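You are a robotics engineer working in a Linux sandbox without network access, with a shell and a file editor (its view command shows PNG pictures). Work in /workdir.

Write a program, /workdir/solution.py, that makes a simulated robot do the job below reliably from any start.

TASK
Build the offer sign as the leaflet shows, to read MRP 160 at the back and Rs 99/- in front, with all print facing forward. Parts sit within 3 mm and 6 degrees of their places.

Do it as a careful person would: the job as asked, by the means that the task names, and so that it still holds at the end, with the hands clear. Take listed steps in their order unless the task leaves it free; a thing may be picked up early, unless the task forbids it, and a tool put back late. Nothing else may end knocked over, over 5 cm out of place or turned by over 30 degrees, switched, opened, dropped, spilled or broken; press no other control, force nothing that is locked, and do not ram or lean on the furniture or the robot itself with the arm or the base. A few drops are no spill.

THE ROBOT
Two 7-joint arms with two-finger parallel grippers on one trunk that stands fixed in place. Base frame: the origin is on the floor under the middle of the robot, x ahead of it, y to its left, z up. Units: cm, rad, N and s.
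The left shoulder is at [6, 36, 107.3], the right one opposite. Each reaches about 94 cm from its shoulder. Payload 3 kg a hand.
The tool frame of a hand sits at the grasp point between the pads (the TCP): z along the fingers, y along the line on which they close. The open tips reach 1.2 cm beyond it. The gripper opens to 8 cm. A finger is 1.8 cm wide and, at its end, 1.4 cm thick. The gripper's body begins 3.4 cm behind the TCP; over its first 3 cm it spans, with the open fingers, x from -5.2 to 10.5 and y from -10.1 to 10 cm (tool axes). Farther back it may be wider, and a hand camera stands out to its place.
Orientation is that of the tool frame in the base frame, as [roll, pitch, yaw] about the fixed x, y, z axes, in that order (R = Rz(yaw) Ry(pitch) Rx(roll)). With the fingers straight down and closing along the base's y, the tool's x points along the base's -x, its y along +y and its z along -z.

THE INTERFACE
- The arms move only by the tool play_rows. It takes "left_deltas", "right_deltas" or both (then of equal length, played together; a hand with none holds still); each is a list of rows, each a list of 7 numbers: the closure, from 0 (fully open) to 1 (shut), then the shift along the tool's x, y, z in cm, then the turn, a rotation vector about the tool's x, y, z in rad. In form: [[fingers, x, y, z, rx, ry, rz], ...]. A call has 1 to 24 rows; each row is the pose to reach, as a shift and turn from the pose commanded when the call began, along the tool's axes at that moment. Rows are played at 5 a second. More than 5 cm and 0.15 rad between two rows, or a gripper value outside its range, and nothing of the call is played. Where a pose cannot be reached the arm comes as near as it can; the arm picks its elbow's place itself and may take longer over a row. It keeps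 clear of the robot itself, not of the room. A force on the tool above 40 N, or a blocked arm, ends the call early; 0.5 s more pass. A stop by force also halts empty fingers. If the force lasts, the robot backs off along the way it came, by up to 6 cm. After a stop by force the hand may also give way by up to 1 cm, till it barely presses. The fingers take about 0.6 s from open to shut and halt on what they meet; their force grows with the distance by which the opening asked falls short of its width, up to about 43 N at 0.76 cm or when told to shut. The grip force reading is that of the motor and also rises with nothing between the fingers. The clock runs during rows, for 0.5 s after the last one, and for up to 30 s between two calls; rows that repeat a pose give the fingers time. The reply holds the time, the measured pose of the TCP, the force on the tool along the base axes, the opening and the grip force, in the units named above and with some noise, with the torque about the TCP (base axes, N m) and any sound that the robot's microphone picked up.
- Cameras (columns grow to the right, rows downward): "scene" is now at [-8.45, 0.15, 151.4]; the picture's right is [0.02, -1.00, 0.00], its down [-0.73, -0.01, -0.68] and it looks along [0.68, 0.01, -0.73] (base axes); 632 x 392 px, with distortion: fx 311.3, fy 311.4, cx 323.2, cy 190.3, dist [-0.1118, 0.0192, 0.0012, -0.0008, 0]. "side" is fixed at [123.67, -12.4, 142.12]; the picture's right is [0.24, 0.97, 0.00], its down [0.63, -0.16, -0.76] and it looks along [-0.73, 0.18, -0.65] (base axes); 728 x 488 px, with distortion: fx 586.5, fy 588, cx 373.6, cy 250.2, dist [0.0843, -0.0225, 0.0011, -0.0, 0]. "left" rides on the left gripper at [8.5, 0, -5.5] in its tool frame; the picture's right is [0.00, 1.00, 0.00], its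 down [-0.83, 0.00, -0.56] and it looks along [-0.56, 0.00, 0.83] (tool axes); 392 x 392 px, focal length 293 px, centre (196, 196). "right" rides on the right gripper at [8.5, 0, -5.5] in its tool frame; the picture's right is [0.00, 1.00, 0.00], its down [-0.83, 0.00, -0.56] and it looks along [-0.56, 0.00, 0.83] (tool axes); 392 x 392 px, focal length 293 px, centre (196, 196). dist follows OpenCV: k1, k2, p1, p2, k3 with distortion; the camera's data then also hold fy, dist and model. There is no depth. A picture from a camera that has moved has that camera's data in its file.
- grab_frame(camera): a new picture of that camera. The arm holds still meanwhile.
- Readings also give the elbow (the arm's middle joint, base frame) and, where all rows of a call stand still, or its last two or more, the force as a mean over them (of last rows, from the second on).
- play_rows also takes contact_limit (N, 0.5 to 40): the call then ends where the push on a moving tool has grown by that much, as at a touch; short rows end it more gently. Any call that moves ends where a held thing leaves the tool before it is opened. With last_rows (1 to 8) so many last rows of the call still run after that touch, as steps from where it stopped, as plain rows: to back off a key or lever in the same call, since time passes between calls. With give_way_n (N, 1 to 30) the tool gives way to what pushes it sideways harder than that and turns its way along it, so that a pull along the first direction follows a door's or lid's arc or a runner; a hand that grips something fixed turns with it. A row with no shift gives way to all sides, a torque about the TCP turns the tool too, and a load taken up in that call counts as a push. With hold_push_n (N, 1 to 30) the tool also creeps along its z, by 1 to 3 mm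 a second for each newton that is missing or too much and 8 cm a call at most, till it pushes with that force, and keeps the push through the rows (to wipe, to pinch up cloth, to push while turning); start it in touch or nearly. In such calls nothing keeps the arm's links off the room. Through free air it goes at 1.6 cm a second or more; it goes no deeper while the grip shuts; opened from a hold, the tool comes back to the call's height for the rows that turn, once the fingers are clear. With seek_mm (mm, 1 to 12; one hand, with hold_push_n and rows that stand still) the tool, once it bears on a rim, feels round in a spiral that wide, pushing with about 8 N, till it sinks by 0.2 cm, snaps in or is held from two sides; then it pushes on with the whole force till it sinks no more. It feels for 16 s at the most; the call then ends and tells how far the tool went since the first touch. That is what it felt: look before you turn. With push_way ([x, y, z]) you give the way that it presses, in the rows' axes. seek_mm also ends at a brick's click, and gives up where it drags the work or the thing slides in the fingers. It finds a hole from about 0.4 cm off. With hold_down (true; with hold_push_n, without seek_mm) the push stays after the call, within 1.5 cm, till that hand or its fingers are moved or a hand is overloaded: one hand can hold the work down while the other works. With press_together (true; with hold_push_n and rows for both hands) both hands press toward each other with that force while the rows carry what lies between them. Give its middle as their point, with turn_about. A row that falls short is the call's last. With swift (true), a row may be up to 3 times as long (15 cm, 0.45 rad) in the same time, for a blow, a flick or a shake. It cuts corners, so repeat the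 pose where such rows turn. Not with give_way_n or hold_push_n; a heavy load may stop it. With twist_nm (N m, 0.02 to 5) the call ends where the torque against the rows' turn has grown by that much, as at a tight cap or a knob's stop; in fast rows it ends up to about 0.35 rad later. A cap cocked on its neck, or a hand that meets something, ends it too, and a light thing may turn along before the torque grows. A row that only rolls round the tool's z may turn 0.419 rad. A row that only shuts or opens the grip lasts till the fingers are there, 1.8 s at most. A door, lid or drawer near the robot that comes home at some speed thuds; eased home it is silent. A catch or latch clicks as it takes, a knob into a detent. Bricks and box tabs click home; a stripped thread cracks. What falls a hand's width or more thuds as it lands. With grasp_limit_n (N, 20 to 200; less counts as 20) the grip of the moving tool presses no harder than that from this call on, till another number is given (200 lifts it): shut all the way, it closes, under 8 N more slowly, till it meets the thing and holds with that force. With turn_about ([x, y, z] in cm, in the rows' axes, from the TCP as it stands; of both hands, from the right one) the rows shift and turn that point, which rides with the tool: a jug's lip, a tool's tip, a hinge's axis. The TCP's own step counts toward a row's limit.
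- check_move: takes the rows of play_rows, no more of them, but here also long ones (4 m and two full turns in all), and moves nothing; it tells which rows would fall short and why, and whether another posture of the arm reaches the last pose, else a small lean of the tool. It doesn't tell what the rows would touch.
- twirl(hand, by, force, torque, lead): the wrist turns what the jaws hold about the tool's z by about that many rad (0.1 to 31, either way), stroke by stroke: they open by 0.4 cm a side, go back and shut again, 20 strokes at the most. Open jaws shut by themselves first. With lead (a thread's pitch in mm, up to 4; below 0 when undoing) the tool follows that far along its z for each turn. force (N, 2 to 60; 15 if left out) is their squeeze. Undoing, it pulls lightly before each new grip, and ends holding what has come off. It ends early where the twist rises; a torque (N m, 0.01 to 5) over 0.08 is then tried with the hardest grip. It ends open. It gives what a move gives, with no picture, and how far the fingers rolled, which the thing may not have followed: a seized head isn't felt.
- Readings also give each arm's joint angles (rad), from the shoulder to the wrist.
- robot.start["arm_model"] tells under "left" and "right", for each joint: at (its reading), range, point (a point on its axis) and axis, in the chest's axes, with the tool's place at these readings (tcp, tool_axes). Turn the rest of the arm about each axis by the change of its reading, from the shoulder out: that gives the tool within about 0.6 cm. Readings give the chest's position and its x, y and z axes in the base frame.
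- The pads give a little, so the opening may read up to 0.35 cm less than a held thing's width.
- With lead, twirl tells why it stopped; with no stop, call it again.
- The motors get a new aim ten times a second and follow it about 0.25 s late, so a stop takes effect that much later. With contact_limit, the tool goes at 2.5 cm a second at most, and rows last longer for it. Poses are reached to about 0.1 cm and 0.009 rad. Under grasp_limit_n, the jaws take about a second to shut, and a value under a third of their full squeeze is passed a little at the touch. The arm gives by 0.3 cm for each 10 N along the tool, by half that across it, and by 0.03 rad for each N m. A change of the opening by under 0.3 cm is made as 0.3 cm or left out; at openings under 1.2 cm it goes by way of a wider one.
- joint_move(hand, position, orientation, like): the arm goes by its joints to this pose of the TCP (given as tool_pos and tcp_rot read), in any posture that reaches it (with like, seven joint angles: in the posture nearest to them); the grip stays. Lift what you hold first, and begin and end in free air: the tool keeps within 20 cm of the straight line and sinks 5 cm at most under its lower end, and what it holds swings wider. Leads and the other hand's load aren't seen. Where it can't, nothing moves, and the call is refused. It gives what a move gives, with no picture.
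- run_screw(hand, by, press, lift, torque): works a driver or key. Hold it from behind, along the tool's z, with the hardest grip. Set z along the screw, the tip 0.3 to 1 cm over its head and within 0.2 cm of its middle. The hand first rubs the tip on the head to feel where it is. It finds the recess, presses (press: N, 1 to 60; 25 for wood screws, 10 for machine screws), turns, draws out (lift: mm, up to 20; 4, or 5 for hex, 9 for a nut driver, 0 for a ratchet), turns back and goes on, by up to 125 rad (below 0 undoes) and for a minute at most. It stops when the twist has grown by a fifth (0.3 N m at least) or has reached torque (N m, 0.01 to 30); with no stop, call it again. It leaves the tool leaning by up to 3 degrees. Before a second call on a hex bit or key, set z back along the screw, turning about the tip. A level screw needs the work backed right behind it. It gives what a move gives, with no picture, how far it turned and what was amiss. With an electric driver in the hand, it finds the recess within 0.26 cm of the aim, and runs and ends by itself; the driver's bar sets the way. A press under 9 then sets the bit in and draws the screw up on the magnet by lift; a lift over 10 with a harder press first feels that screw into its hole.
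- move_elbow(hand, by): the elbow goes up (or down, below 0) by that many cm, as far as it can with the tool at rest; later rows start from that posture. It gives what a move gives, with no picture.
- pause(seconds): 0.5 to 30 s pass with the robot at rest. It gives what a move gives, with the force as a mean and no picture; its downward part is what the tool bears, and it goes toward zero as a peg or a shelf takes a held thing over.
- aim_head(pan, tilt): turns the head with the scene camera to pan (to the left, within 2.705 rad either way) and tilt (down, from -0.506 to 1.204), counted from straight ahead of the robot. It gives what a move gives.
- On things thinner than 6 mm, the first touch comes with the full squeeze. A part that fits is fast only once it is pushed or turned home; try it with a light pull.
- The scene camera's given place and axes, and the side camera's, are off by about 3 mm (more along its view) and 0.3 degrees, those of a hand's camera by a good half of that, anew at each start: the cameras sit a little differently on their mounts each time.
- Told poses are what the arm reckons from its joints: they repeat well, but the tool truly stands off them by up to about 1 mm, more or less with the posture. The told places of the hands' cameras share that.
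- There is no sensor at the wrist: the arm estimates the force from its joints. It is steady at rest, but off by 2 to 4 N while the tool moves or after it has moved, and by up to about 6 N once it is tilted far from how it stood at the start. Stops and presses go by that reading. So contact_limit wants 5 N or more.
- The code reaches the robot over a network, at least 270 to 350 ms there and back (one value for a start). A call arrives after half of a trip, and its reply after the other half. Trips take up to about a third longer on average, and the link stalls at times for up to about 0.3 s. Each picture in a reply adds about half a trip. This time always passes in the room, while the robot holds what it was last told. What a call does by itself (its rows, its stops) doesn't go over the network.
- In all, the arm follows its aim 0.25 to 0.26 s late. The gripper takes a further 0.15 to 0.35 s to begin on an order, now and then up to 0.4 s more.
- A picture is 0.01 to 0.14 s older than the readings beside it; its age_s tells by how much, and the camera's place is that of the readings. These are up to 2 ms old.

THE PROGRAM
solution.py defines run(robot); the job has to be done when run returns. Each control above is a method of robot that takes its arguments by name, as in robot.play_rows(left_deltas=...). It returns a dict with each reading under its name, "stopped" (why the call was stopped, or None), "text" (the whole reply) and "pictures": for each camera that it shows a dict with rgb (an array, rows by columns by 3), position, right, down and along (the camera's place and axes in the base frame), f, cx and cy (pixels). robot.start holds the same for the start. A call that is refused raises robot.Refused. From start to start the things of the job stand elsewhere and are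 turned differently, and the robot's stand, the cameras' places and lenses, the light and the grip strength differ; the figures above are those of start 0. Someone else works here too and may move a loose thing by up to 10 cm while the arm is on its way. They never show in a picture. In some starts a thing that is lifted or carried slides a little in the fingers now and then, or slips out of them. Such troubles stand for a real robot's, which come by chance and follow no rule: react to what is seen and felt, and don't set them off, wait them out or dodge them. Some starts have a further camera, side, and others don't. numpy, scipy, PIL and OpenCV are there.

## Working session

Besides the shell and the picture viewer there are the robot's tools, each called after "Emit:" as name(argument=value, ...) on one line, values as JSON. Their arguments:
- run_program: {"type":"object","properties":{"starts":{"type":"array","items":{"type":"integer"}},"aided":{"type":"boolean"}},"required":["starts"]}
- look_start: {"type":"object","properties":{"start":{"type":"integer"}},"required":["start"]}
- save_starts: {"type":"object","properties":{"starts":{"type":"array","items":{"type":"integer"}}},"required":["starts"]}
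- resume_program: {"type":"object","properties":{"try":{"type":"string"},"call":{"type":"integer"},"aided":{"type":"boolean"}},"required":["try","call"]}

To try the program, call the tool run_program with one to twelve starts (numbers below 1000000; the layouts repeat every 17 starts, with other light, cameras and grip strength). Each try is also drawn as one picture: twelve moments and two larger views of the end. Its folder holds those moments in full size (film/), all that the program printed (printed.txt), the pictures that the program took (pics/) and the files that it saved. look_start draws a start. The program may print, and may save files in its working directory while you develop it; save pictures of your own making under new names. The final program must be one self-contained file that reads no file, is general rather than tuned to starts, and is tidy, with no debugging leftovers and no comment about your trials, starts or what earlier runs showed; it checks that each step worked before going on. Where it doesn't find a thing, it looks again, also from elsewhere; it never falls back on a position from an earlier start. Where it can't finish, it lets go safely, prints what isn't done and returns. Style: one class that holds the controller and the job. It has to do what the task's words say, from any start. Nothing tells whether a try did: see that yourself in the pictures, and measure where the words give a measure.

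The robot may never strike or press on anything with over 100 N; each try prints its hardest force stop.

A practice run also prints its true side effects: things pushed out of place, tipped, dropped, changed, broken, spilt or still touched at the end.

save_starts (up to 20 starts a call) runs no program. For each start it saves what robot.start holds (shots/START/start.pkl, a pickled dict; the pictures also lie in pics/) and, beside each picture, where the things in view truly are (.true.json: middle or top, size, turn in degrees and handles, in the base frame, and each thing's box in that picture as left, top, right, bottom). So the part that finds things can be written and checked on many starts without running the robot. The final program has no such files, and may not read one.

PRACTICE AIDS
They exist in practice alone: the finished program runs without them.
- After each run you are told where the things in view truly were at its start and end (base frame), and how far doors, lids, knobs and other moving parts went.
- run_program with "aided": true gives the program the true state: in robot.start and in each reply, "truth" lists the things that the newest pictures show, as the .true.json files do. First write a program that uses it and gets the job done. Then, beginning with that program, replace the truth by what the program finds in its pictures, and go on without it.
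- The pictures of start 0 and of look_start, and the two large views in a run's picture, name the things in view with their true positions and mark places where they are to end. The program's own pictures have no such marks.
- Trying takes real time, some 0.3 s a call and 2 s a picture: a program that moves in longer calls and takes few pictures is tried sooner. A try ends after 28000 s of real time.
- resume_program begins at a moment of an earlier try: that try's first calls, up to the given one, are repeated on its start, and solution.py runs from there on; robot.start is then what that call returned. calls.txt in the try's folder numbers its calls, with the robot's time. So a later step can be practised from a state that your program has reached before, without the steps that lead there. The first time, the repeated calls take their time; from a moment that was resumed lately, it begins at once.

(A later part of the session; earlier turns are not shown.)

```bash
cd /workdir && ls && wc -l src/*.py && cat build.py ed.py && cat src/a_geom.py src/b_shapes.py
```

```text
__pycache__
build.py
col.pkl
colplot.py
colstat.py
cover.py
crop.py
data.py
dev.py
diag.py
diag2.py
e1.py
e2.py
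e3.py
ed.py
exph.py
faces.pkl
faces.py
found.pkl
glyph.pkl
kin.py
kin2.py
lg.sh
lib.py
mc.py
mkexp.py
mont.py
p1.txt
p2.txt
pics
plan1.py
runs
rv.py
sheet.py
shots
show.py
sm.sh
solution.py
src
src_ctx3
start0
t1.py
t10.py
t11.py
t12.py
t13.py
t2.py
t3.py
t4.py
t5.py
t6.py
t7.py
t8.py
t9.py
top.py
tt.py
up.py
v
worlds.pkl
worlds.py
   92 src/a_geom.py
  123 src/b_shapes.py
  497 src/c_vision.py
  164 src/d_arm.py
  465 src/e_job.py
  170 src/f_plan.py
  240 src/g_hand.py
  107 src/z_dev.py
 1858 total
import glob,sys
src=''.join(open(f).read() for f in sorted(glob.glob('/workdir/src/*.py')))
open('/workdir/lib.py','w').write(src)
if 'sol' in sys.argv: open('/workdir/solution.py','w').write(src)
def sub(path, old, new, count=1):
    s=open(path).read(); assert s.count(old)>=1, (path, old); open(path,'w').write(s.replace(old,new) if count==0 else s.replace(old,new,count))
def between(path, a, b, new):
    s=open(path).read(); i=s.index(a); j=s.index(b,i) if b else len(s); open(path,'w').write(s[:i]+new+s[j:])
A,S,V,D,J,P,H=['src/'+n+'.py' for n in 'a_geom b_shapes c_vision d_arm e_job f_plan g_hand'.split()]
import itertools
from types import SimpleNamespace

import cv2
import numpy as np
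from scipy import ndimage
from scipy.spatial.transform import Rotation

HANDS = ("left", "right")
UP = np.array([0.0, 0.0, 1.0])
CORNERS = np.array(list(itertools.product((-1, 1), repeat=3)))


def altered(item, **changes):
    return SimpleNamespace(**{**vars(item), **changes})


def frame(position=(0.0, 0.0, 0.0), turn=(0.0, 0.0, 0.0)):
    """Homogeneous pose from a position and a rotation vector."""
    pose = np.eye(4)
    pose[:3, :3] = cv2.Rodrigues(np.asarray(turn, float))[0]
    pose[:3, 3] = position
    return pose


def upright(x, y, z, yaw):
    return frame((x, y, z), (0.0, 0.0, yaw))


def inverse(pose):
    result = np.eye(4)
    result[:3, :3] = pose[:3, :3].T
    result[:3, 3] = -pose[:3, :3].T @ pose[:3, 3]
    return result


def carry(pose, points):
    return np.asarray(points, float) @ pose[:3, :3].T + pose[:3, 3]


def shifted(pose, shift):
    result = pose.copy()
    result[:3, 3] += shift
    return result


def turn_of(matrix):
    return Rotation.from_matrix(matrix[..., :3, :3]).as_rotvec()


def yaw_of(pose):
    return float(np.arctan2(pose[1, 0], pose[0, 0]))


def length(vector):
    return np.linalg.norm(vector, axis=-1)


def unit(vector):
    return vector / np.maximum(length(vector), 1e-9)[..., None]


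def apart(first, second):
    """Distance and angle between two poses."""
    return float(length(first[:3, 3] - second[:3, 3])), float(length(turn_of(inverse(first) @ second)))


def blend(first, second, share):
    step = inverse(first) @ second
    return first @ frame(step[:3, 3] * share, turn_of(step) * share)


def span(low, high):
    """Box between two corners, as (pose, half sizes)."""
    low, high = np.asarray(low, float), np.asarray(high, float)
    return frame((low + high) / 2), np.abs(high - low) / 2


def box_gaps(poses_a, halves_a, poses_b, halves_b):
    """Lower bound of the distance between pairs of boxes, by separating axes; below 0 they overlap."""
    turn = np.einsum("nki,nkj->nij", poses_a[:, :3, :3], poses_b[:, :3, :3])
    offset = np.einsum("nki,nk->ni", poses_a[:, :3, :3], poses_b[:, :3, 3] - poses_a[:, :3, 3])
    size = np.abs(turn)
    along_a = np.abs(offset) - halves_a - np.einsum("nij,nj->ni", size, halves_b)
    along_b = np.abs(np.einsum("ni,nij->nj", offset, turn)) - halves_b - np.einsum("nij,ni->nj", size, halves_a)
    one, two = [1, 2, 0], [2, 0, 1]
    crossed = (np.abs(offset[:, two, None] * turn[:, one] - offset[:, one, None] * turn[:, two])
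               - halves_a[:, one, None] * size[:, two] - halves_a[:, two, None] * size[:, one]
               - halves_b[:, None, one] * size[:, :, two] - halves_b[:, None, two] * size[:, :, one])
    sine = np.sqrt(np.maximum(1 - turn ** 2, 0))
    crossed = np.where(sine > 0.05, crossed / np.maximum(sine, 0.05), -np.inf)
    return np.maximum(np.maximum(along_a.max(1), along_b.max(1)), crossed.max((1, 2)))


def edge_points(points, first, second, radius, crease=1.0):
    """Rows of [axis of the rounding, the normals of both faces, radius, weight where both faces show]."""
    points = np.atleast_2d(points)
    first, second = np.broadcast_to(first, points.shape), np.broadcast_to(second, points.shape)
    core = points - radius * (first + second) / (1 + (first * second).sum(1, keepdims=True))
    return np.column_stack([core, first, second, np.full(len(points), radius), np.full(len(points), crease)])


def spaced(low, high, spacing):
    return np.linspace(low + 0.3, high - 0.3, max(2, round((high - low) / spacing)))


def box_edges(low, high, radius, spacing):
    rows, axes = [], np.eye(3)
    for along, side_a, side_b in itertools.product(range(3), (-1, 1), (-1, 1)):
        a, b = (along + 1) % 3, (along + 2) % 3
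        corner = axes[a] * (high if side_a > 0 else low)[a] + axes[b] * (high if side_b > 0 else low)[b]
        points = corner + np.outer(spaced(low[along], high[along], spacing), axes[along])
        rows.append(edge_points(points, side_a * axes[a], side_b * axes[b], radius, 0.5))
    return np.vstack(rows)


def socket_edges(centre, half):
    rows, axes = [], np.eye(3)
    for across, side in itertools.product((0, 1), (-1, 1)):
        run = spaced(-half[1 - across], half[1 - across], 0.5)
        points = centre + side * half[across] * axes[across] + np.outer(run, axes[1 - across])
        rows.append(edge_points(points, UP, -side * axes[across], 0.1))
    return np.vstack(rows)


def spokes(count, phase=0.0):
    angles = (np.arange(count) + phase) * 2 * np.pi / count
    return np.column_stack([np.cos(angles), np.sin(angles), np.zeros(count)])


def hole_edges(centre, radius):
    return edge_points(centre + radius * spokes(12), UP, -spokes(12), 0.1)


def base_edges():
    back = box_edges((-10, RISER, -2.9), (10, 5.9, 2.9), 0.0, 0.8)
    front = box_edges((-10, -5.9, -2.9), (10, RISER, -0.9), 0.0, 0.8)
    steps = np.vstack([back, front])
    steps = steps[(np.abs(steps[:, 1] - RISER) > 0.01) | (steps[:, 2] > -0.91)]
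    sockets = [socket_edges(np.array([x, y, top]), (1.475, 0.975)) for y, top in ROWS for x in COLUMNS]
    return np.vstack([steps, *sockets, *(hole_edges(np.array([x, HOLE_Y, 2.9]), 0.68) for x in HOLES_X)])


def post_edges():
    """A rod whose ends taper to flat tips."""
    rows = [edge_points(0.6 / np.cos(np.pi / 8) * spokes(8, 0.5) + z * UP, spokes(8), spokes(8, 1), 0.6, 0.0)
            for z in spaced(-4.3, 4.3, 0.7)]
    for end in (-UP, UP):
        taper = unit(0.45 * spokes(24) + 0.24 * end)
        rows += [edge_points(0.36 * spokes(24) + 4.75 * end, end, taper, 0.03, 0.7),
                 edge_points(0.6 * spokes(24) + 4.3 * end, taper, spokes(24), 0.03, 0.0)]
    return np.vstack(rows)


def shape(half, edges, boxes=None):
    half = np.array(half)
    return SimpleNamespace(half=half, boxes=boxes or [span(-half, half)], edges=edges)


# The base, about its middle: y and top of the back and the front row, x of the sockets, the post holes.
ROWS = ((0.45, 2.9), (-4.25, -0.9))
COLUMNS = (-6.6, -2.2, 2.2, 6.6)
RISER, HOLE_Y, HOLES_X = -1.15, 4.25, (-7.0, 7.0)
BOARD = frame((0, -2.6, 0), (1.08, 0, 0))

SHAPES = {
    "block": shape((1.4, 0.9, 2.3), box_edges((-1.4, -0.9, -2.3), (1.4, 0.9, 2.3), 0.12, 0.4)),
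    "post": shape((0.6, 0.6, 4.75), post_edges()),
    "header": shape((10, 1.2, 3.1), box_edges((-10, -1.2, -3.1), (10, 1.2, 3.1), 0.05, 0.5)),
    "holder": shape((2, 4.2, 1.5), np.vstack([box_edges((-2, -4.2, -1.5), (2, 4.2, 1.5), 0.0, 0.5),
                                              *(hole_edges(np.array([0, y, 1.5]), 0.75) for y in (-2.4, 2.4))])),
    "base": shape((10, 5.9, 2.9), base_edges(),
                  [span((-10, RISER, -2.9), (10, 5.9, 2.9)), span((-10, -5.9, -2.9), (10, RISER, -0.9))]),
    "leaflet": shape((21, 9.65, 13.25), None,
                     [(BOARD, np.array([21, 15.0, 0.5])), span((-21, -9.65, -13.25), (21, 9.65, -12.75))]),
}

# Print as strokes (x1, z1, x2, z2, width) on the front face, about the part's middle.
BARS = {"a": (-0.65, 1.78, 0.65, 1.78), "b": (0.65, 1.78, 0.65, 0.52), "c": (0.65, 0.52, 0.65, -0.74),
        "d": (-0.65, -0.74, 0.65, -0.74), "e": (-0.65, -0.74, -0.65, 0.52), "f": (-0.65, 0.52, -0.65, 1.78),
        "g": (-0.65, 0.52, 0.65, 0.52)}
PRINTS = {digit: [(*BARS[bar], 0.3) for bar in bars]
          for digit, bars in (("0", "abcdef"), ("5", "afgcd"), ("6", "afgcde"), ("8", "abcdefg"), ("9", "abcdfg"))}
PRINTS.update({
    "1": [(0, 1.78, 0, -0.74, 0.3)],
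    "/-": [(-0.85, -0.7, -0.07, 1.72, 0.3), (0.28, 0.35, 0.95, 0.35, 0.3)],
    "MRP": [(-0.5, 0.55, 0.5, 0.55, 1.2)],
    "Rs": [(-0.45, 0.0, -0.45, 1.0, 0.75), (0.5, -0.1, 0.5, 0.5, 0.6)],
    "BLEACH": [(-7.5, 0.9, -1.5, 0.9, 2.8), (1.5, 1.0, 8.5, 1.0, 0.8), (-10, -2.5, 10, -2.5, 2.0)],
})
LABELS = {("block", "red"): ("MRP",), ("block", "green"): ("Rs",), ("block", "white"): ("0", "1", "6", "8"),
          ("block", "yellow"): ("5", "9", "/-"), ("header", "green"): ("BLEACH",)}
HALF_TURNS = [frame(turn=np.pi * axis) for axis in (np.zeros(3), *np.eye(3))]


def thing(kind, pose, colour=None):
    return SimpleNamespace(kind=kind, pose=pose, colour=colour, shape=SHAPES[kind],
                           label="post" if kind == "post" else None,
                           evidence=np.zeros((len(HALF_TURNS), len(LABELS.get((kind, colour), ())))))


def boxes_of(things):
    return [(item.pose @ pose, half) for item in things for pose, half in item.shape.boxes]


def finger_boxes(opening):
    """Both fingers in the tool frame: the pad, the slanted neck and the root."""
    boxes = []
    for side in (-1, 1):
        inner = opening / 2
        neck = frame((0, side * (inner + 1.62), -1.4), (side * 0.55, 0, 0))
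        boxes += [span((-0.9, side * inner, -0.5), (0.9, side * (inner + 1.4), 1.2)),
                  (neck, np.array([1.0, 0.35, 1.05])),
                  span((-1.05, side * (inner + 1.3), -3.4), (1.05, side * (inner + 2.65), -2.1))]
    return boxes
```

```bash
cd /workdir && cat src/c_vision.py
```

```text
def colour_masks(rgb):
    """Pixels by colour, judged against the wood of the table in the same picture."""
    logs = np.log(cv2.GaussianBlur(rgb, (0, 0), 0.7) + 4)
    red, blue, level = logs[..., 0] - logs[..., 1], logs[..., 2] - logs[..., 1], logs[..., 1]
    wood = (red > 0.03) & (red < 0.45) & (blue < -0.18) & (blue > -0.8) & (level > 3)
    for _ in range(2):
        if wood.sum() < 200:
            break
        red, blue, level = (plane - np.median(plane[wood]) for plane in (red, blue, level))
        wood = (np.abs(red) < 0.06) & (np.abs(blue) < 0.1)
    tint = red + 0.58 * blue
    grey = (np.abs(tint) < 0.14) & (blue > 0.16)
    bright = level - 2 * (blue - 0.35) > -0.1
    yellow = (blue < -0.45) & (tint < -0.3) & (red > -0.25) & (level > -1.2)
    masks = {"wood": (np.abs(tint) < 0.14) & (blue < 0.14), "grey": grey, "white": grey & bright,
             "slate": grey & ~bright, "yellow": yellow, "red": (red > 0.5) & (tint > 0.35),
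             "green": (tint < -0.22) & (red < -0.15) & ~yellow}
    return {name: mask.astype(np.float32) for name, mask in masks.items()}


def picture_of(data, camera, fingers=()):
    """A picture free of distortion, with the camera's pose, the colour masks and the fingers in view."""
    lens = np.array([[data["f"], 0, data["cx"] - 0.5], [0, data.get("fy", data["f"]), data["cy"] - 0.5], [0, 0, 1]])
    rgb = np.asarray(data["rgb"], np.float32)
    if data.get("dist") is not None:
        rgb = cv2.undistort(rgb, lens, np.array(data["dist"], float))
    pose = frame(data["position"])
    pose[:3, :3] = Rotation.from_matrix(np.column_stack([data["right"], data["down"], data["along"]])).as_matrix()
    picture = SimpleNamespace(camera=camera, pose=pose, lens=lens, rgb=rgb, masks=colour_masks(rgb),
                              fingers=list(fingers), free=np.ones(rgb.shape[:2], np.float32))
    return without(picture, fingers, 0.1)


def without(picture, boxes, grown):
    """The picture with the pixels that show these boxes left out of account."""
    free = picture.free.copy()
    for box, half in boxes:
        corners = project(picture, carry(box, CORNERS * (half + grown)))
        cv2.fillConvexPoly(free, cv2.convexHull(corners.round().astype(np.int32)), 0)
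    return altered(picture, free=free)


def project(picture, points):
    local = carry(inverse(picture.pose), points) @ picture.lens.T
    return local[..., :2] / np.maximum(local[..., 2:], 0.5)


def sample(image, pixels):
    pixels = np.asarray(pixels, np.float32)
    return cv2.remap(image, pixels[..., 0], pixels[..., 1], cv2.INTER_LINEAR, borderMode=cv2.BORDER_REPLICATE)


def in_frame(picture, pixels, border=3):
    return ((pixels > border) & (pixels < np.array(picture.rgb.shape[1::-1]) - 1 - border)).all(-1)


def hidden(eye, points, boxes, grown=0.0):
    """Which points lie behind one of the boxes, seen from the eye."""
    result = np.zeros(points.shape[:-1], bool)
    for pose, half in boxes:
        start = carry(inverse(pose), eye)
        rays = (points - eye) @ pose[:3, :3] + 1e-9
        first, second = (-half - grown - start) / rays, (half + grown - start) / rays
        enter, leave = np.minimum(first, second).max(-1), np.maximum(first, second).min(-1)
        result |= (enter < leave) & (enter < 1) & (leave > 0)
    return result


# The map of the work area: its corner, its cell and its number of cells along x and y.
MAP_CORNER, MAP_CELL, MAP_SIZE = np.array([16.0, -36.0]), 0.25, (352, 352)


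def map_warp(picture, height):
    """Homography from the map's cells at this height to the pixels of a picture."""
    cells = np.array([[MAP_CELL, 0, MAP_CORNER[0]], [0, MAP_CELL, MAP_CORNER[1]], [0, 0, height], [0, 0, 1]])
    return picture.lens @ inverse(picture.pose)[:3] @ cells


def votes(pictures, colour, height):
    """For each map cell at this height: the share of pictures that show the colour there, and how many see it."""
    shown, seen = np.zeros(MAP_SIZE[::-1], np.float32), np.zeros(MAP_SIZE[::-1], np.float32)
    columns, rows = np.arange(MAP_SIZE[0]), np.arange(MAP_SIZE[1])[:, None]
    for picture in pictures:
        warp = map_warp(picture, height)
        ahead = warp[2, 0] * columns + warp[2, 1] * rows + warp[2, 2] > 1
        for total, image in ((shown, picture.masks[colour] * picture.free), (seen, picture.free)):
            total += ahead * cv2.warpPerspective(image, warp, MAP_SIZE, flags=cv2.INTER_LINEAR | cv2.WARP_INVERSE_MAP)
    return shown / np.maximum(seen, 0.5), seen


def table_height(pictures):
    """The height at which the pictures agree best on where the wood is."""
    heights, disagreement = np.arange(60.0, 90.0, 0.5), []
    for height in heights:
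        share, seen = votes(pictures, "wood", height)
        weight = np.maximum(seen - 1, 0)
        disagreement.append((share * (1 - share) * weight).sum() / (share * weight).sum())
    return float(heights[np.argmin(disagreement)])


def stencil(yaw, filled, empty, reach):
    """Filter that gives the mean over the filled rectangles (x1, y1, x2, y2) less that over the empty ones."""
    steps = np.arange(-round(reach / MAP_CELL), round(reach / MAP_CELL) + 1) * MAP_CELL
    x = np.cos(yaw) * steps + np.sin(yaw) * steps[:, None]
    y = np.cos(yaw) * steps[:, None] - np.sin(yaw) * steps
    kernel = np.zeros(x.shape)
    for rectangles, sign in ((filled, 1), (empty, -1)):
        for x1, y1, x2, y2 in rectangles:
            cover = np.clip(np.minimum(np.minimum(x - x1, x2 - x), np.minimum(y - y1, y2 - y)) / MAP_CELL + 0.5, 0, 1)
            kernel += sign * cover / cover.sum() / len(rectangles)
    return kernel.astype(np.float32)


def top_stencil(half_x, half_y, gap=0.15, rim=0.6):
    """Filled and empty rectangles for a flat top that stands free."""
    x, y = half_x + gap, half_y + gap
    return ([(gap - half_x, gap - half_y, half_x - gap, half_y - gap)],
            [(-x, y, x, y + rim), (-x, -y - rim, x, -y), (x, -y, x + rim, y), (-x - rim, -y, -x, y)])


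def search(layers, yaws, least, spacing, most, allowed=True):
    """Best places (score, x, y, yaw) for layers of (map, filled, empty), at least the spacing apart."""
    best, turn = np.full(MAP_SIZE[::-1], -9.0), np.zeros(MAP_SIZE[::-1])
    for yaw in yaws:
        score = np.mean([cv2.filter2D(plane, -1, stencil(yaw, filled, empty, 1.42 * np.abs(filled + empty).max()),
                                      borderType=cv2.BORDER_CONSTANT) for plane, filled, empty in layers], 0)
        turn[score > best] = yaw
        best = np.maximum(best, score)
    found, best = [], np.where(allowed, best, -9.0)
    while len(found) < most and best.max() > least:
        row, column = np.unravel_index(best.argmax(), best.shape)
        found.append((best[row, column], *(MAP_CORNER + MAP_CELL * np.array([column, row])), turn[row, column]))
        cv2.circle(best, (int(column), int(row)), round(spacing / MAP_CELL), -9.0, -1)
    return found


def solid(pictures, colour, height):
    """Map of the cells that nearly all pictures show in this colour."""
    share, seen = votes(pictures, colour, height)
    return (np.clip((share - 0.45) / 0.45, 0, 1) * (seen > 1.5)).astype(np.float32)


def outline(item, picture, others):
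    """The visible edge points of a thing: where they are, their pixels, the normals there and their weights."""
    edges, eye = item.shape.edges, carry(inverse(item.pose), picture.pose[:3, 3])
    sight = unit(eye - edges[:, :3])
    facing = np.column_stack([(edges[:, 3:6] * sight).sum(1), (edges[:, 6:9] * sight).sum(1)]) > 0
    tangent, middle = unit(np.cross(edges[:, 3:6], edges[:, 6:9])), unit(edges[:, 3:6] + edges[:, 6:9])
    aside = unit(np.cross(tangent, sight))
    aside *= np.sign((aside * middle).sum(1, keepdims=True))
    crease = facing.all(1)
    local = edges[:, :3] + edges[:, 9:10] * np.where(crease[:, None], middle, aside)
    weights = np.where(crease, edges[:, 10], 1.0)
    points = carry(item.pose, local)
    pixels = project(picture, points)
    keep = facing.any(1) & (weights > 0) & in_frame(picture, pixels) & (np.abs((tangent * sight).sum(1)) < 0.97)
    keep[keep] = ~(hidden(eye, local[keep], item.shape.boxes, -0.25)
                   | hidden(picture.pose[:3, 3], points[keep], picture.fingers)
                   | hidden(picture.pose[:3, 3], points[keep], others, 0.05))
    run = unit(project(picture, points[keep] + 0.01 * tangent[keep] @ item.pose[:3, :3].T) - pixels[keep])
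    return points[keep], pixels[keep], run[:, ::-1] * (1, -1), weights[keep]


def edge_terms(item, pictures, others, pivot, reach):
    """Edge strength across each outline point, and the pixels it moves by per twist of the pivot or the camera."""
    offsets, terms = np.arange(-reach, reach + 0.25, 0.5), []
    for index, picture in enumerate(pictures):
        points, pixels, normals, weights = outline(item, picture, others)
        if len(points) < 4:
            continue
        line = pixels[:, None] + np.arange(-reach - 1, reach + 1.25, 0.5)[:, None] * normals[:, None]
        run = normals[:, None, ::-1] * (1, -1)
        colours = np.mean([sample(picture.rgb, line + step * run) for step in (-1.5, -0.5, 0.5, 1.5)], 0)
        change = length(colours[:, 4:] + colours[:, 3:-1] - colours[:, 1:-3] - colours[:, :-4]) / 2
        strength = change / (length(colours[:, 2:-2]).mean(1, keepdims=True) + 60)
        local = carry(inverse(picture.pose), points)
        scale = picture.lens[0, 0] / local[:, 2:]
        slope = scale * np.column_stack([normals, -(normals * local[:, :2]).sum(1) / local[:, 2]])
        turned = slope @ picture.pose[:3, :3].T @ pivot[:3, :3]
        terms.append((strength, np.hstack([turned, np.cross(carry(inverse(pivot), points), turned)]),
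                      -np.hstack([slope, np.cross(local, slope)]), weights, scale[:, 0], np.full(len(points), index)))
    if not terms:
        return None
    names = ("strength", "by_thing", "by_camera", "weights", "scale", "picture")
    return SimpleNamespace(offsets=offsets, **{name: np.concatenate(part) for name, part in zip(names, zip(*terms))})


def nearest_edges(terms, width):
    """Offset of the likeliest edge from each outline point, and the weight of that measurement."""
    strength = terms.strength
    inner = strength[:, 1:-1]
    peaks = (inner >= strength[:, :-2]) & (inner > strength[:, 2:]) & (inner > 0.035)
    merit = peaks * np.sqrt(inner) * np.exp(-0.5 * (terms.offsets[1:-1] / width) ** 2)
    rows, best = np.arange(len(inner)), merit.argmax(1) + 1
    before, at, after = strength[rows, best - 1], strength[rows, best], strength[rows, best + 1]
    offsets = terms.offsets[best] + 0.25 * np.clip((after - before) / np.maximum(2 * at - before - after, 1e-6), -1, 1)
    spread = 0.5 + 0.015 * terms.scale
    weights = (merit.max(1) > 0) * terms.weights * np.minimum(at / 0.15, 1) / (1 + (offsets / width) ** 2) ** 2
    return offsets, weights / spread ** 2


def twisted(pose, pivot, twist):
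    return pivot @ frame(twist[:3], twist[3:]) @ inverse(pivot) @ pose


def align(item, pictures, others, spread, pivot=None):
    """Fit a thing's pose to the edges in the pictures, within the spread of a twist about the pivot.

    Returns the share of its outline that then lies on edges; 0 if too little of it shows."""
    start, spread = item.pose, np.array(spread, float)
    pivot = frame(start[:3, 3]) if pivot is None else pivot
    terms = edge_terms(item, pictures, others, pivot, 1)
    if terms is None:
        return 0.0
    reach = int(np.clip(2.5 * np.percentile(length(terms.by_thing * spread), 90), 3, 24))
    terms = edge_terms(item, pictures, others, pivot, reach)
    merit = np.sqrt(np.minimum(terms.strength, 0.4)) * terms.weights[:, None]
    some = np.arange(0, len(merit), len(merit) // 400 + 1)
    random, twist = np.random.default_rng(0), np.zeros(6)
    for scatter in (1.2, 0.5, 0.25, 0.1):
        tries = np.vstack([twist, twist + scatter * spread * random.normal(size=(1500, 6))])
        columns = np.clip(np.rint(2 * (tries @ terms.by_thing[some].T + reach)), 0, 4 * reach).astype(int)
        twist = tries[np.argmax(merit[some, columns].mean(1) - 0.003 * ((tries / spread) ** 2).sum(1))]
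    for width in (2.0, 1.5, 1.0, 1.0, 1.0):
        item.pose = twisted(start, pivot, twist)
        terms = edge_terms(item, pictures, others, pivot, 4)
        if terms is None:
            return 0.0
        offsets, weights = nearest_edges(terms, width)
        weighted = terms.by_thing.T * weights / 4
        twist = twist + np.linalg.solve(weighted @ terms.by_thing + np.diag(spread ** -2),
                                        weighted @ offsets - twist / spread ** 2)
    item.pose = twisted(start, pivot, twist)
    on_edge = (weights > 0) & (np.abs(offsets) < 0.8 + 0.03 * terms.scale)
    return float((on_edge * terms.weights).sum() / max(terms.weights.sum(), 12))


def leeway(part):
    """How far a fit may shift and turn a part: one that rests flat can only slide."""
    reach = (np.abs(part.pose[:2, :3]) * part.shape.half).max()
    if np.abs(part.pose[2, :3]).max() < 0.9995:
        return 0.15, 0.15, 0.15, *[0.1 / part.shape.half.max()] * 3
    return 0.15, 0.15, 0.02, 0.002, 0.002, 0.1 / reach if reach > 1 else 0.001


def calibrate(things, pictures, rise=None):
    """Fit the hand cameras' mounts, the table's height and the things that stand on it together.

    Moves the pictures and the things, and returns the correction of each mount and the rise of the table,
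    which may be given."""
    count = 13 + 3 * len(things)
    prior = np.array([0.2] * 3 + [0.003] * 3)
    prior = np.concatenate([prior, prior, [3.0 if rise is None else 0.02], np.tile([3.0, 3.0, 1.0], len(things))]) ** -2
    mounts, total, wanted = {hand: np.eye(4) for hand in HANDS}, np.zeros(count), np.eye(count)[12] * (rise or 0.0)
    sides = np.array([HANDS.index(picture.camera) for picture in pictures])
    for width in (3.0, 3.0, 2.0, 2.0, 1.5, 1.0, 1.0, 1.0):
        normal, pull = np.diag(prior), prior * (wanted - total)
        for index, item in enumerate(things):
            others = boxes_of(other for other in things if other is not item)
            terms = edge_terms(item, pictures, others, frame(item.pose[:3, 3]), 7)
            if terms is None:
                continue
            offsets, weights = nearest_edges(terms, width)
            slopes = np.zeros((len(offsets), count))
            for side in (0, 1):
                slopes[:, 6 * side:6 * side + 6] = terms.by_camera * (sides[terms.picture] == side)[:, None]
            slopes[:, [13 + 3 * index, 14 + 3 * index, 12, 15 + 3 * index]] = terms.by_thing[:, [0, 1, 2, 5]]
            normal += slopes.T * weights / 30 @ slopes
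            pull += slopes.T * weights / 30 @ offsets
        step = np.linalg.solve(normal, pull)
        total += step
        for hand, twist in zip(HANDS, step[:12].reshape(2, 6)):
            change = frame(twist[:3], twist[3:])
            mounts[hand] = mounts[hand] @ change
            for picture in pictures:
                picture.pose = picture.pose @ change if picture.camera == hand else picture.pose
        for item, (x, y, yaw) in zip(things, step[13:].reshape(-1, 3)):
            item.pose = twisted(item.pose, frame(item.pose[:3, 3]), np.array([x, y, step[12], 0, 0, yaw]))
    return mounts, float(total[12])


def cells_of(points):
    return (np.asarray(points)[..., :2] - MAP_CORNER) / MAP_CELL


def map_value(plane, points):
    return ndimage.map_coordinates(plane, np.atleast_2d(cells_of(points)).T[::-1], order=0)


def table_maps(pictures, table):
    """How far each cell lies inside the table's outline, and from anything that is not bare wood."""
    share, seen = votes(pictures, "wood", table)
    bare = cv2.morphologyEx(((share > 0.3) & (seen > 0.9)).astype(np.uint8), cv2.MORPH_OPEN, np.ones((7, 7)))
    sure = cv2.morphologyEx(((share > 0.7) & (seen > 1.5)).astype(np.uint8), cv2.MORPH_OPEN, np.ones((7, 7)))
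    top = np.zeros_like(bare)
    if sure.any():
        cv2.fillConvexPoly(top, cv2.convexHull(cv2.findNonZero(sure)), 1)
    return [ndimage.distance_transform_edt(np.pad(plane, 1))[1:-1, 1:-1] * MAP_CELL for plane in (top, bare & top)]


def gap_between(first, second):
    """Least gap between two lists of boxes."""
    pairs = [(*a, *b) for a in first for b in second]
    return box_gaps(*(np.array(column) for column in zip(*pairs))).min() if pairs else np.inf


def find_base(pictures, table):
    upper = [[(x1, y1 + 2.375, x2, y2 + 2.375) for x1, y1, x2, y2 in part] for part in top_stencil(10, 3.525, 0.4, 1.2)]
    layers = [(solid(pictures, "slate", table + 5.8), *upper),
              (solid(pictures, "slate", table + 2.0), *top_stencil(10, 5.9, 0.4, 1.2))]
    fits = []
    for _, x, y, yaw in search(layers, np.radians(np.arange(0, 360, 5)), 0.3, 8.0, 2):
        for turn in (0, np.pi):
            base = thing("base", upright(x, y, table + 2.9, yaw + turn))
            fits.append((align(base, pictures, [], (0.5, 0.5, 0.8, 0.002, 0.002, 0.04)), base))
    quality, base = max(fits, key=lambda fit: fit[0], default=(0, None))
    return base if quality > 0.3 else None


def find_leaflet(pictures, table, inside, bare):
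    covered = np.where(bare > 0, -1, inside > 0).astype(np.float32)
    around = [(-20.5, -2.5, 20.5, -0.3)] * 2 + [(-23.5, 0, -21.3, 6), (21.3, 0, 23.5, 6)]
    layers = [(covered, [(-20.7, 0.3, 20.7, 2.5), (-20.7, 2.5, 20.7, 16)], around),
              (votes(pictures, "white", table + 1.0)[0], [(-20.7, 0.3, 20.7, 1.2)], [])]
    for _, x, y, yaw in search(layers, np.radians(np.arange(0, 360, 2)), 0.75, 10.0, 1):
        return thing("leaflet", upright(x, y, table + 13.25, yaw) @ frame((0, 9.65, 0)))
    return None


def find_parts(pictures, kind, colour, rests, floors, allowed, known):
    """Parts of one kind and colour that rest in one of these attitudes on one of these heights, best first."""
    places = []
    for rest, floor in itertools.product(rests, floors):
        half = np.abs(rest[:3, :3]) @ SHAPES[kind].half
        layer = (solid(pictures, colour, floor + max(2 * half[2] - 0.4 * (half[2] < 0.7), 0)), *top_stencil(*half[:2]))
        yaws = np.arange(0, np.pi, min(0.13, 0.3 / half[:2].max())) if half[0] != half[1] else [0.0]
        places += [(score, upright(x, y, floor + half[2], yaw) @ rest, half[:2].max())
                   for score, x, y, yaw in search([layer], yaws, 0.35, 1.5 * half[:2].min(), 10, allowed)]
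    found = []
    for score, pose, reach in sorted(places, key=lambda place: -place[0]):
        part = thing(kind, pose, colour)
        if gap_between(boxes_of([part]), boxes_of(known + found)) < -0.4:
            continue
        slide = 0.4 if reach > 4 else 0.2
        quality = align(part, pictures, boxes_of(known + found), (slide, slide, 0.05, 0.002, 0.002, 0.2 / reach))
        trace("candidate", part, score, quality)
        if quality > 0.3 if reach < 1 else score + quality > 1.1 if kind == "post" else min(quality, score + quality - 0.7) > 0.6:
            found.append(part)
    return found


def fall_map(inside, bare, things):
    """How high above each cell a fallen part may lie: on what was bare wood, or on and among the things."""
    cells = np.stack(np.meshgrid(*(np.arange(size) for size in MAP_SIZE)), -1) * MAP_CELL + MAP_CORNER
    ceiling = 3.5 * (bare > 1.0)
    for item in things:
        near = point_gaps(np.insert(cells, 2, item.pose[2, 3], -1), boxes_of([item])).min(-1) < 2.5
        ceiling = np.maximum(ceiling, near * (12.0 if item.kind == "base" else 5.0))
    return ceiling * (inside > 0.5)


def colour_lumps(pictures, colour, table, ceiling, known):
    """The places that show this colour from all sides and lie in no known box, as points, the largest first."""
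    heights = table + np.arange(0.6, 12, 0.6)
    volume = np.array([solid(pictures, colour, height) * (height < table + ceiling) for height in heights]) > 0.5
    cells = np.argwhere(volume)
    points = np.column_stack([MAP_CORNER + MAP_CELL * cells[:, :0:-1], heights[cells[:, 0]]])
    volume[tuple(cells[point_gaps(points, known).min(1) < 0.4].T)] = False
    numbers = ndimage.label(volume, np.ones((3, 3, 3)))[0][tuple(cells.T)]
    lumps = [points[numbers == number] for number in np.unique(numbers[numbers > 0])]
    return sorted((lump for lump in lumps if len(lump) > 60), key=len, reverse=True)[:3]


def fit_silhouette(pictures, kind, colour, lump, table, solids):
    """Poses of any attitude at a lump that cover the colour in all pictures, with their scores, best first."""
    half, random, centre = SHAPES[kind].half, np.random.default_rng(0), lump.mean(0)
    eyes, rays, shown = [], [], []
    for picture in pictures:
        points = centre + random.uniform(-1, 1, (700, 2)) @ picture.pose[:3, :2].T * (1.3 * half.max() + 1.5)
        pixels, eye = project(picture, points), picture.pose[:3, 3]
        keep = in_frame(picture, pixels) & (sample(picture.free, pixels[None])[0] > 0.5) & ~hidden(eye, points, solids)
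        eyes += [eye] * keep.sum()
        rays += list(points[keep] - eye)
        shown += list(sample(picture.masks[colour], pixels[None])[0][keep] > 0.5)
    eyes, rays = np.array(eyes, np.float32).reshape(-1, 3), np.array(rays, np.float32).reshape(-1, 3)
    main = np.linalg.eigh(np.cov(lump.T))[1][:, np.argsort(np.argsort(half))]
    along = Rotation.from_matrix(main * np.linalg.det(main))
    turns, places = Rotation.concatenate([along] * 20 + [Rotation.random(20, random)]), np.tile(centre, (40, 1))
    for scatter in (1.0, 1.0, 0.7, 0.7, 0.5, 0.5, 0.3, 0.3, 0.2, 0.1, 0.05):
        noise = scatter * random.normal(size=(6, 40, 6)) * (np.arange(6) > 0)[:, None, None]
        levers = np.hypot(np.roll(half, 1), np.roll(half, 2))
        turns = Rotation.concatenate([turns * Rotation.from_rotvec(1.5 * step[:, 3:] / levers) for step in noise])
        places, axes = (places + 0.6 * noise[..., :3]).reshape(-1, 3), turns.as_matrix().astype(np.float32)
        places[:, 2] = np.maximum(places[:, 2], table + np.abs(axes[:, 2]) @ half - 0.2)
        slopes = 1 / (rays @ axes + 1e-9)
        middle, spread = (places[:, None].astype(np.float32) - eyes) @ axes * slopes, np.abs(slopes) * half
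        hits = (middle - spread).max(2) < (middle + spread).min(2)
        gains = hits @ np.where(shown, 1.0, -1.0)
        best = np.argsort(-gains)[:40]
        turns, places, scores = turns[best], places[best], gains[best] / np.maximum(hits[best].sum(1), 20)
    return [(score, frame(place, turn)) for score, place, turn in zip(scores, places, turns.as_rotvec())]


def settled(part, floors):
    """A part's pose laid flat on the floor on which it all but lies, else as it is."""
    pose = part.pose
    if part.kind == "post":
        pose = frame(pose[:3, 3], np.arctan2(pose[1, 2], pose[0, 2]) * UP) @ frame(turn=(0, np.arccos(pose[2, 2]), 0))
    rest = rest_of(pose)
    height = np.abs(rest[2, :3]) @ part.shape.half
    for floor in floors:
        flat = upright(*pose[:2, 3], floor + height, yaw_of(pose @ inverse(rest))) @ rest
        distance, angle = apart(flat, pose)
        if distance < 0.4 and angle < 0.25 / part.shape.half.max() + 0.04:
            return flat
    return pose


def find_fallen(pictures, kind, colour, floors, ceiling, known):
    """Parts of one kind and colour besides the known things: those flat on the table, then those in any attitude."""
    found = find_parts(pictures, kind, colour, LYING[:1 if kind == "post" else 3:2], floors[:1], ceiling > 0, known)
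    alike = boxes_of(item for item in known + found if item.colour == colour or item.kind == "leaflet"
                     or item.kind == "post" and colour == "white" or item.kind != "holder" and colour == "grey")
    pictures = [without(picture, alike, 0.3) for picture in pictures]
    for picture in pictures if colour in ("white", "grey") else ():
        picture.free *= cv2.warpPerspective((ceiling > 0).astype(np.float32), map_warp(picture, floors[0]),
                                            picture.free.shape[::-1])
    for lump in colour_lumps(pictures, colour, floors[0], ceiling, boxes_of(known + found)):
        others, fits = boxes_of(known + found), []
        for score, pose in fit_silhouette(pictures, kind, colour, lump, floors[0], others)[::8]:
            part = thing(kind, pose, colour)
            align(part, pictures, others, (0.2, 0.2, 0.2, *[0.25 / part.shape.half.max()] * 3))
            part.pose = settled(part, floors)
            fits.append((align(part, pictures, others, leeway(part)), score, part))
        quality, score, part = max(fits, key=lambda fit: fit[0])
        trace("candidate", part, score, quality)
        if quality > 0.6 and score > 0.4 and gap_between(boxes_of([part]), others) > -0.4:
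            found.append(part)
    return found


def find_holder(pictures, posts, table, others):
    """The holder under these posts, or None; with a single post it may lie to any side."""
    fits = []
    for post in posts:
        foot = post.pose[:2, 3]
        mates = [mate.pose[:2, 3] - foot for mate in posts if abs(length(mate.pose[:2, 3] - foot) - 4.8) < 0.6]
        for way in mates or spokes(16)[:, :2]:
            holder = thing("holder", upright(*(foot + 2.4 * unit(way)), table + 1.5, np.arctan2(-way[0], way[1])))
            spread = (0.1, 0.1, 0.05, 0.002, 0.002, 0.12)
            fits.append((align(holder, pictures, others, spread, post.pose), holder))
    quality, holder = max(fits, key=lambda fit: fit[0], default=(0, None))
    return holder if quality > 0.6 else None


def print_template(label, x, z):
    """Ink of a print on a grid over the face."""
    ink = np.zeros(x.shape, np.float32)
    for x1, z1, x2, z2, width in PRINTS[label]:
        size = np.hypot(x2 - x1, z2 - z1)
        along = ((x - x1) * (x2 - x1) + (z - z1) * (z2 - z1)) / size
        across = ((x - x1) * (z2 - z1) - (z - z1) * (x2 - x1)) / size
        ink[(np.abs(across) < width / 2) & (np.abs(along - size / 2) < (size + width) / 2)] = 1
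    return ink


def print_evidence(part, picture, others):
    """How well each (half turn, label) explains the face that this picture shows, and how well it shows."""
    labels, half = LABELS[part.kind, part.colour], part.shape.half
    x, z = np.meshgrid(np.arange(0.25 - half[0], half[0] - 0.22, 0.05), np.arange(0.3 - half[2], half[2] - 0.27, 0.05))
    face = np.stack([x, np.full(x.shape, -half[1]), z], -1)
    fits, clarity = np.zeros((len(HALF_TURNS), len(labels))), np.zeros(len(HALF_TURNS))
    for index, turn in enumerate(HALF_TURNS):
        pose = part.pose @ turn
        if unit(carry(inverse(pose), picture.pose[:3, 3]) + (0, half[1], 0))[1] > -0.2:
            continue
        points = carry(pose, face)
        pixels = project(picture, points)
        shown = in_frame(picture, pixels) & ~hidden(picture.pose[:3, 3], points, others + picture.fingers, 0.1)
        if shown.mean() < (0.7 if part.kind == "block" else 0.4):
            continue
        across, down = (np.median((np.diff(pixels, axis=axis) / 0.05).reshape(-1, 2), 0) for axis in (1, 0))
        area = abs(across[0] * down[1] - across[1] * down[0])
        sharp_x, sharp_z = area / length(down), area / length(across)
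        level = sample(picture.rgb[..., 1], pixels)[shown]
        plane = np.linalg.qr(np.column_stack([np.ones(len(level)), x[shown], z[shown]]))[0]
        ink = (level - plane @ (plane.T @ level)) / (level.mean() + 15) * (1 if part.colour in ("red", "green") else -1)
        for column, label in enumerate(labels):
            blurred = cv2.GaussianBlur(print_template(label, x, z), (0, 0), 15 / sharp_x, sigmaY=15 / sharp_z)
            models = np.array([np.roll(blurred, shift, (0, 1))[shown]
                               for shift in itertools.product((-3, -1, 1, 3), (-2, -1, 0, 1, 2))])
            models = unit(models - models @ plane @ plane.T)
            fits[index, column] = (models @ ink).max() / np.sqrt(ink @ ink + 0.05 ** 2 * len(ink))
        clarity[index] = min(sharp_x, sharp_z) * shown.mean()
    return fits, clarity
```

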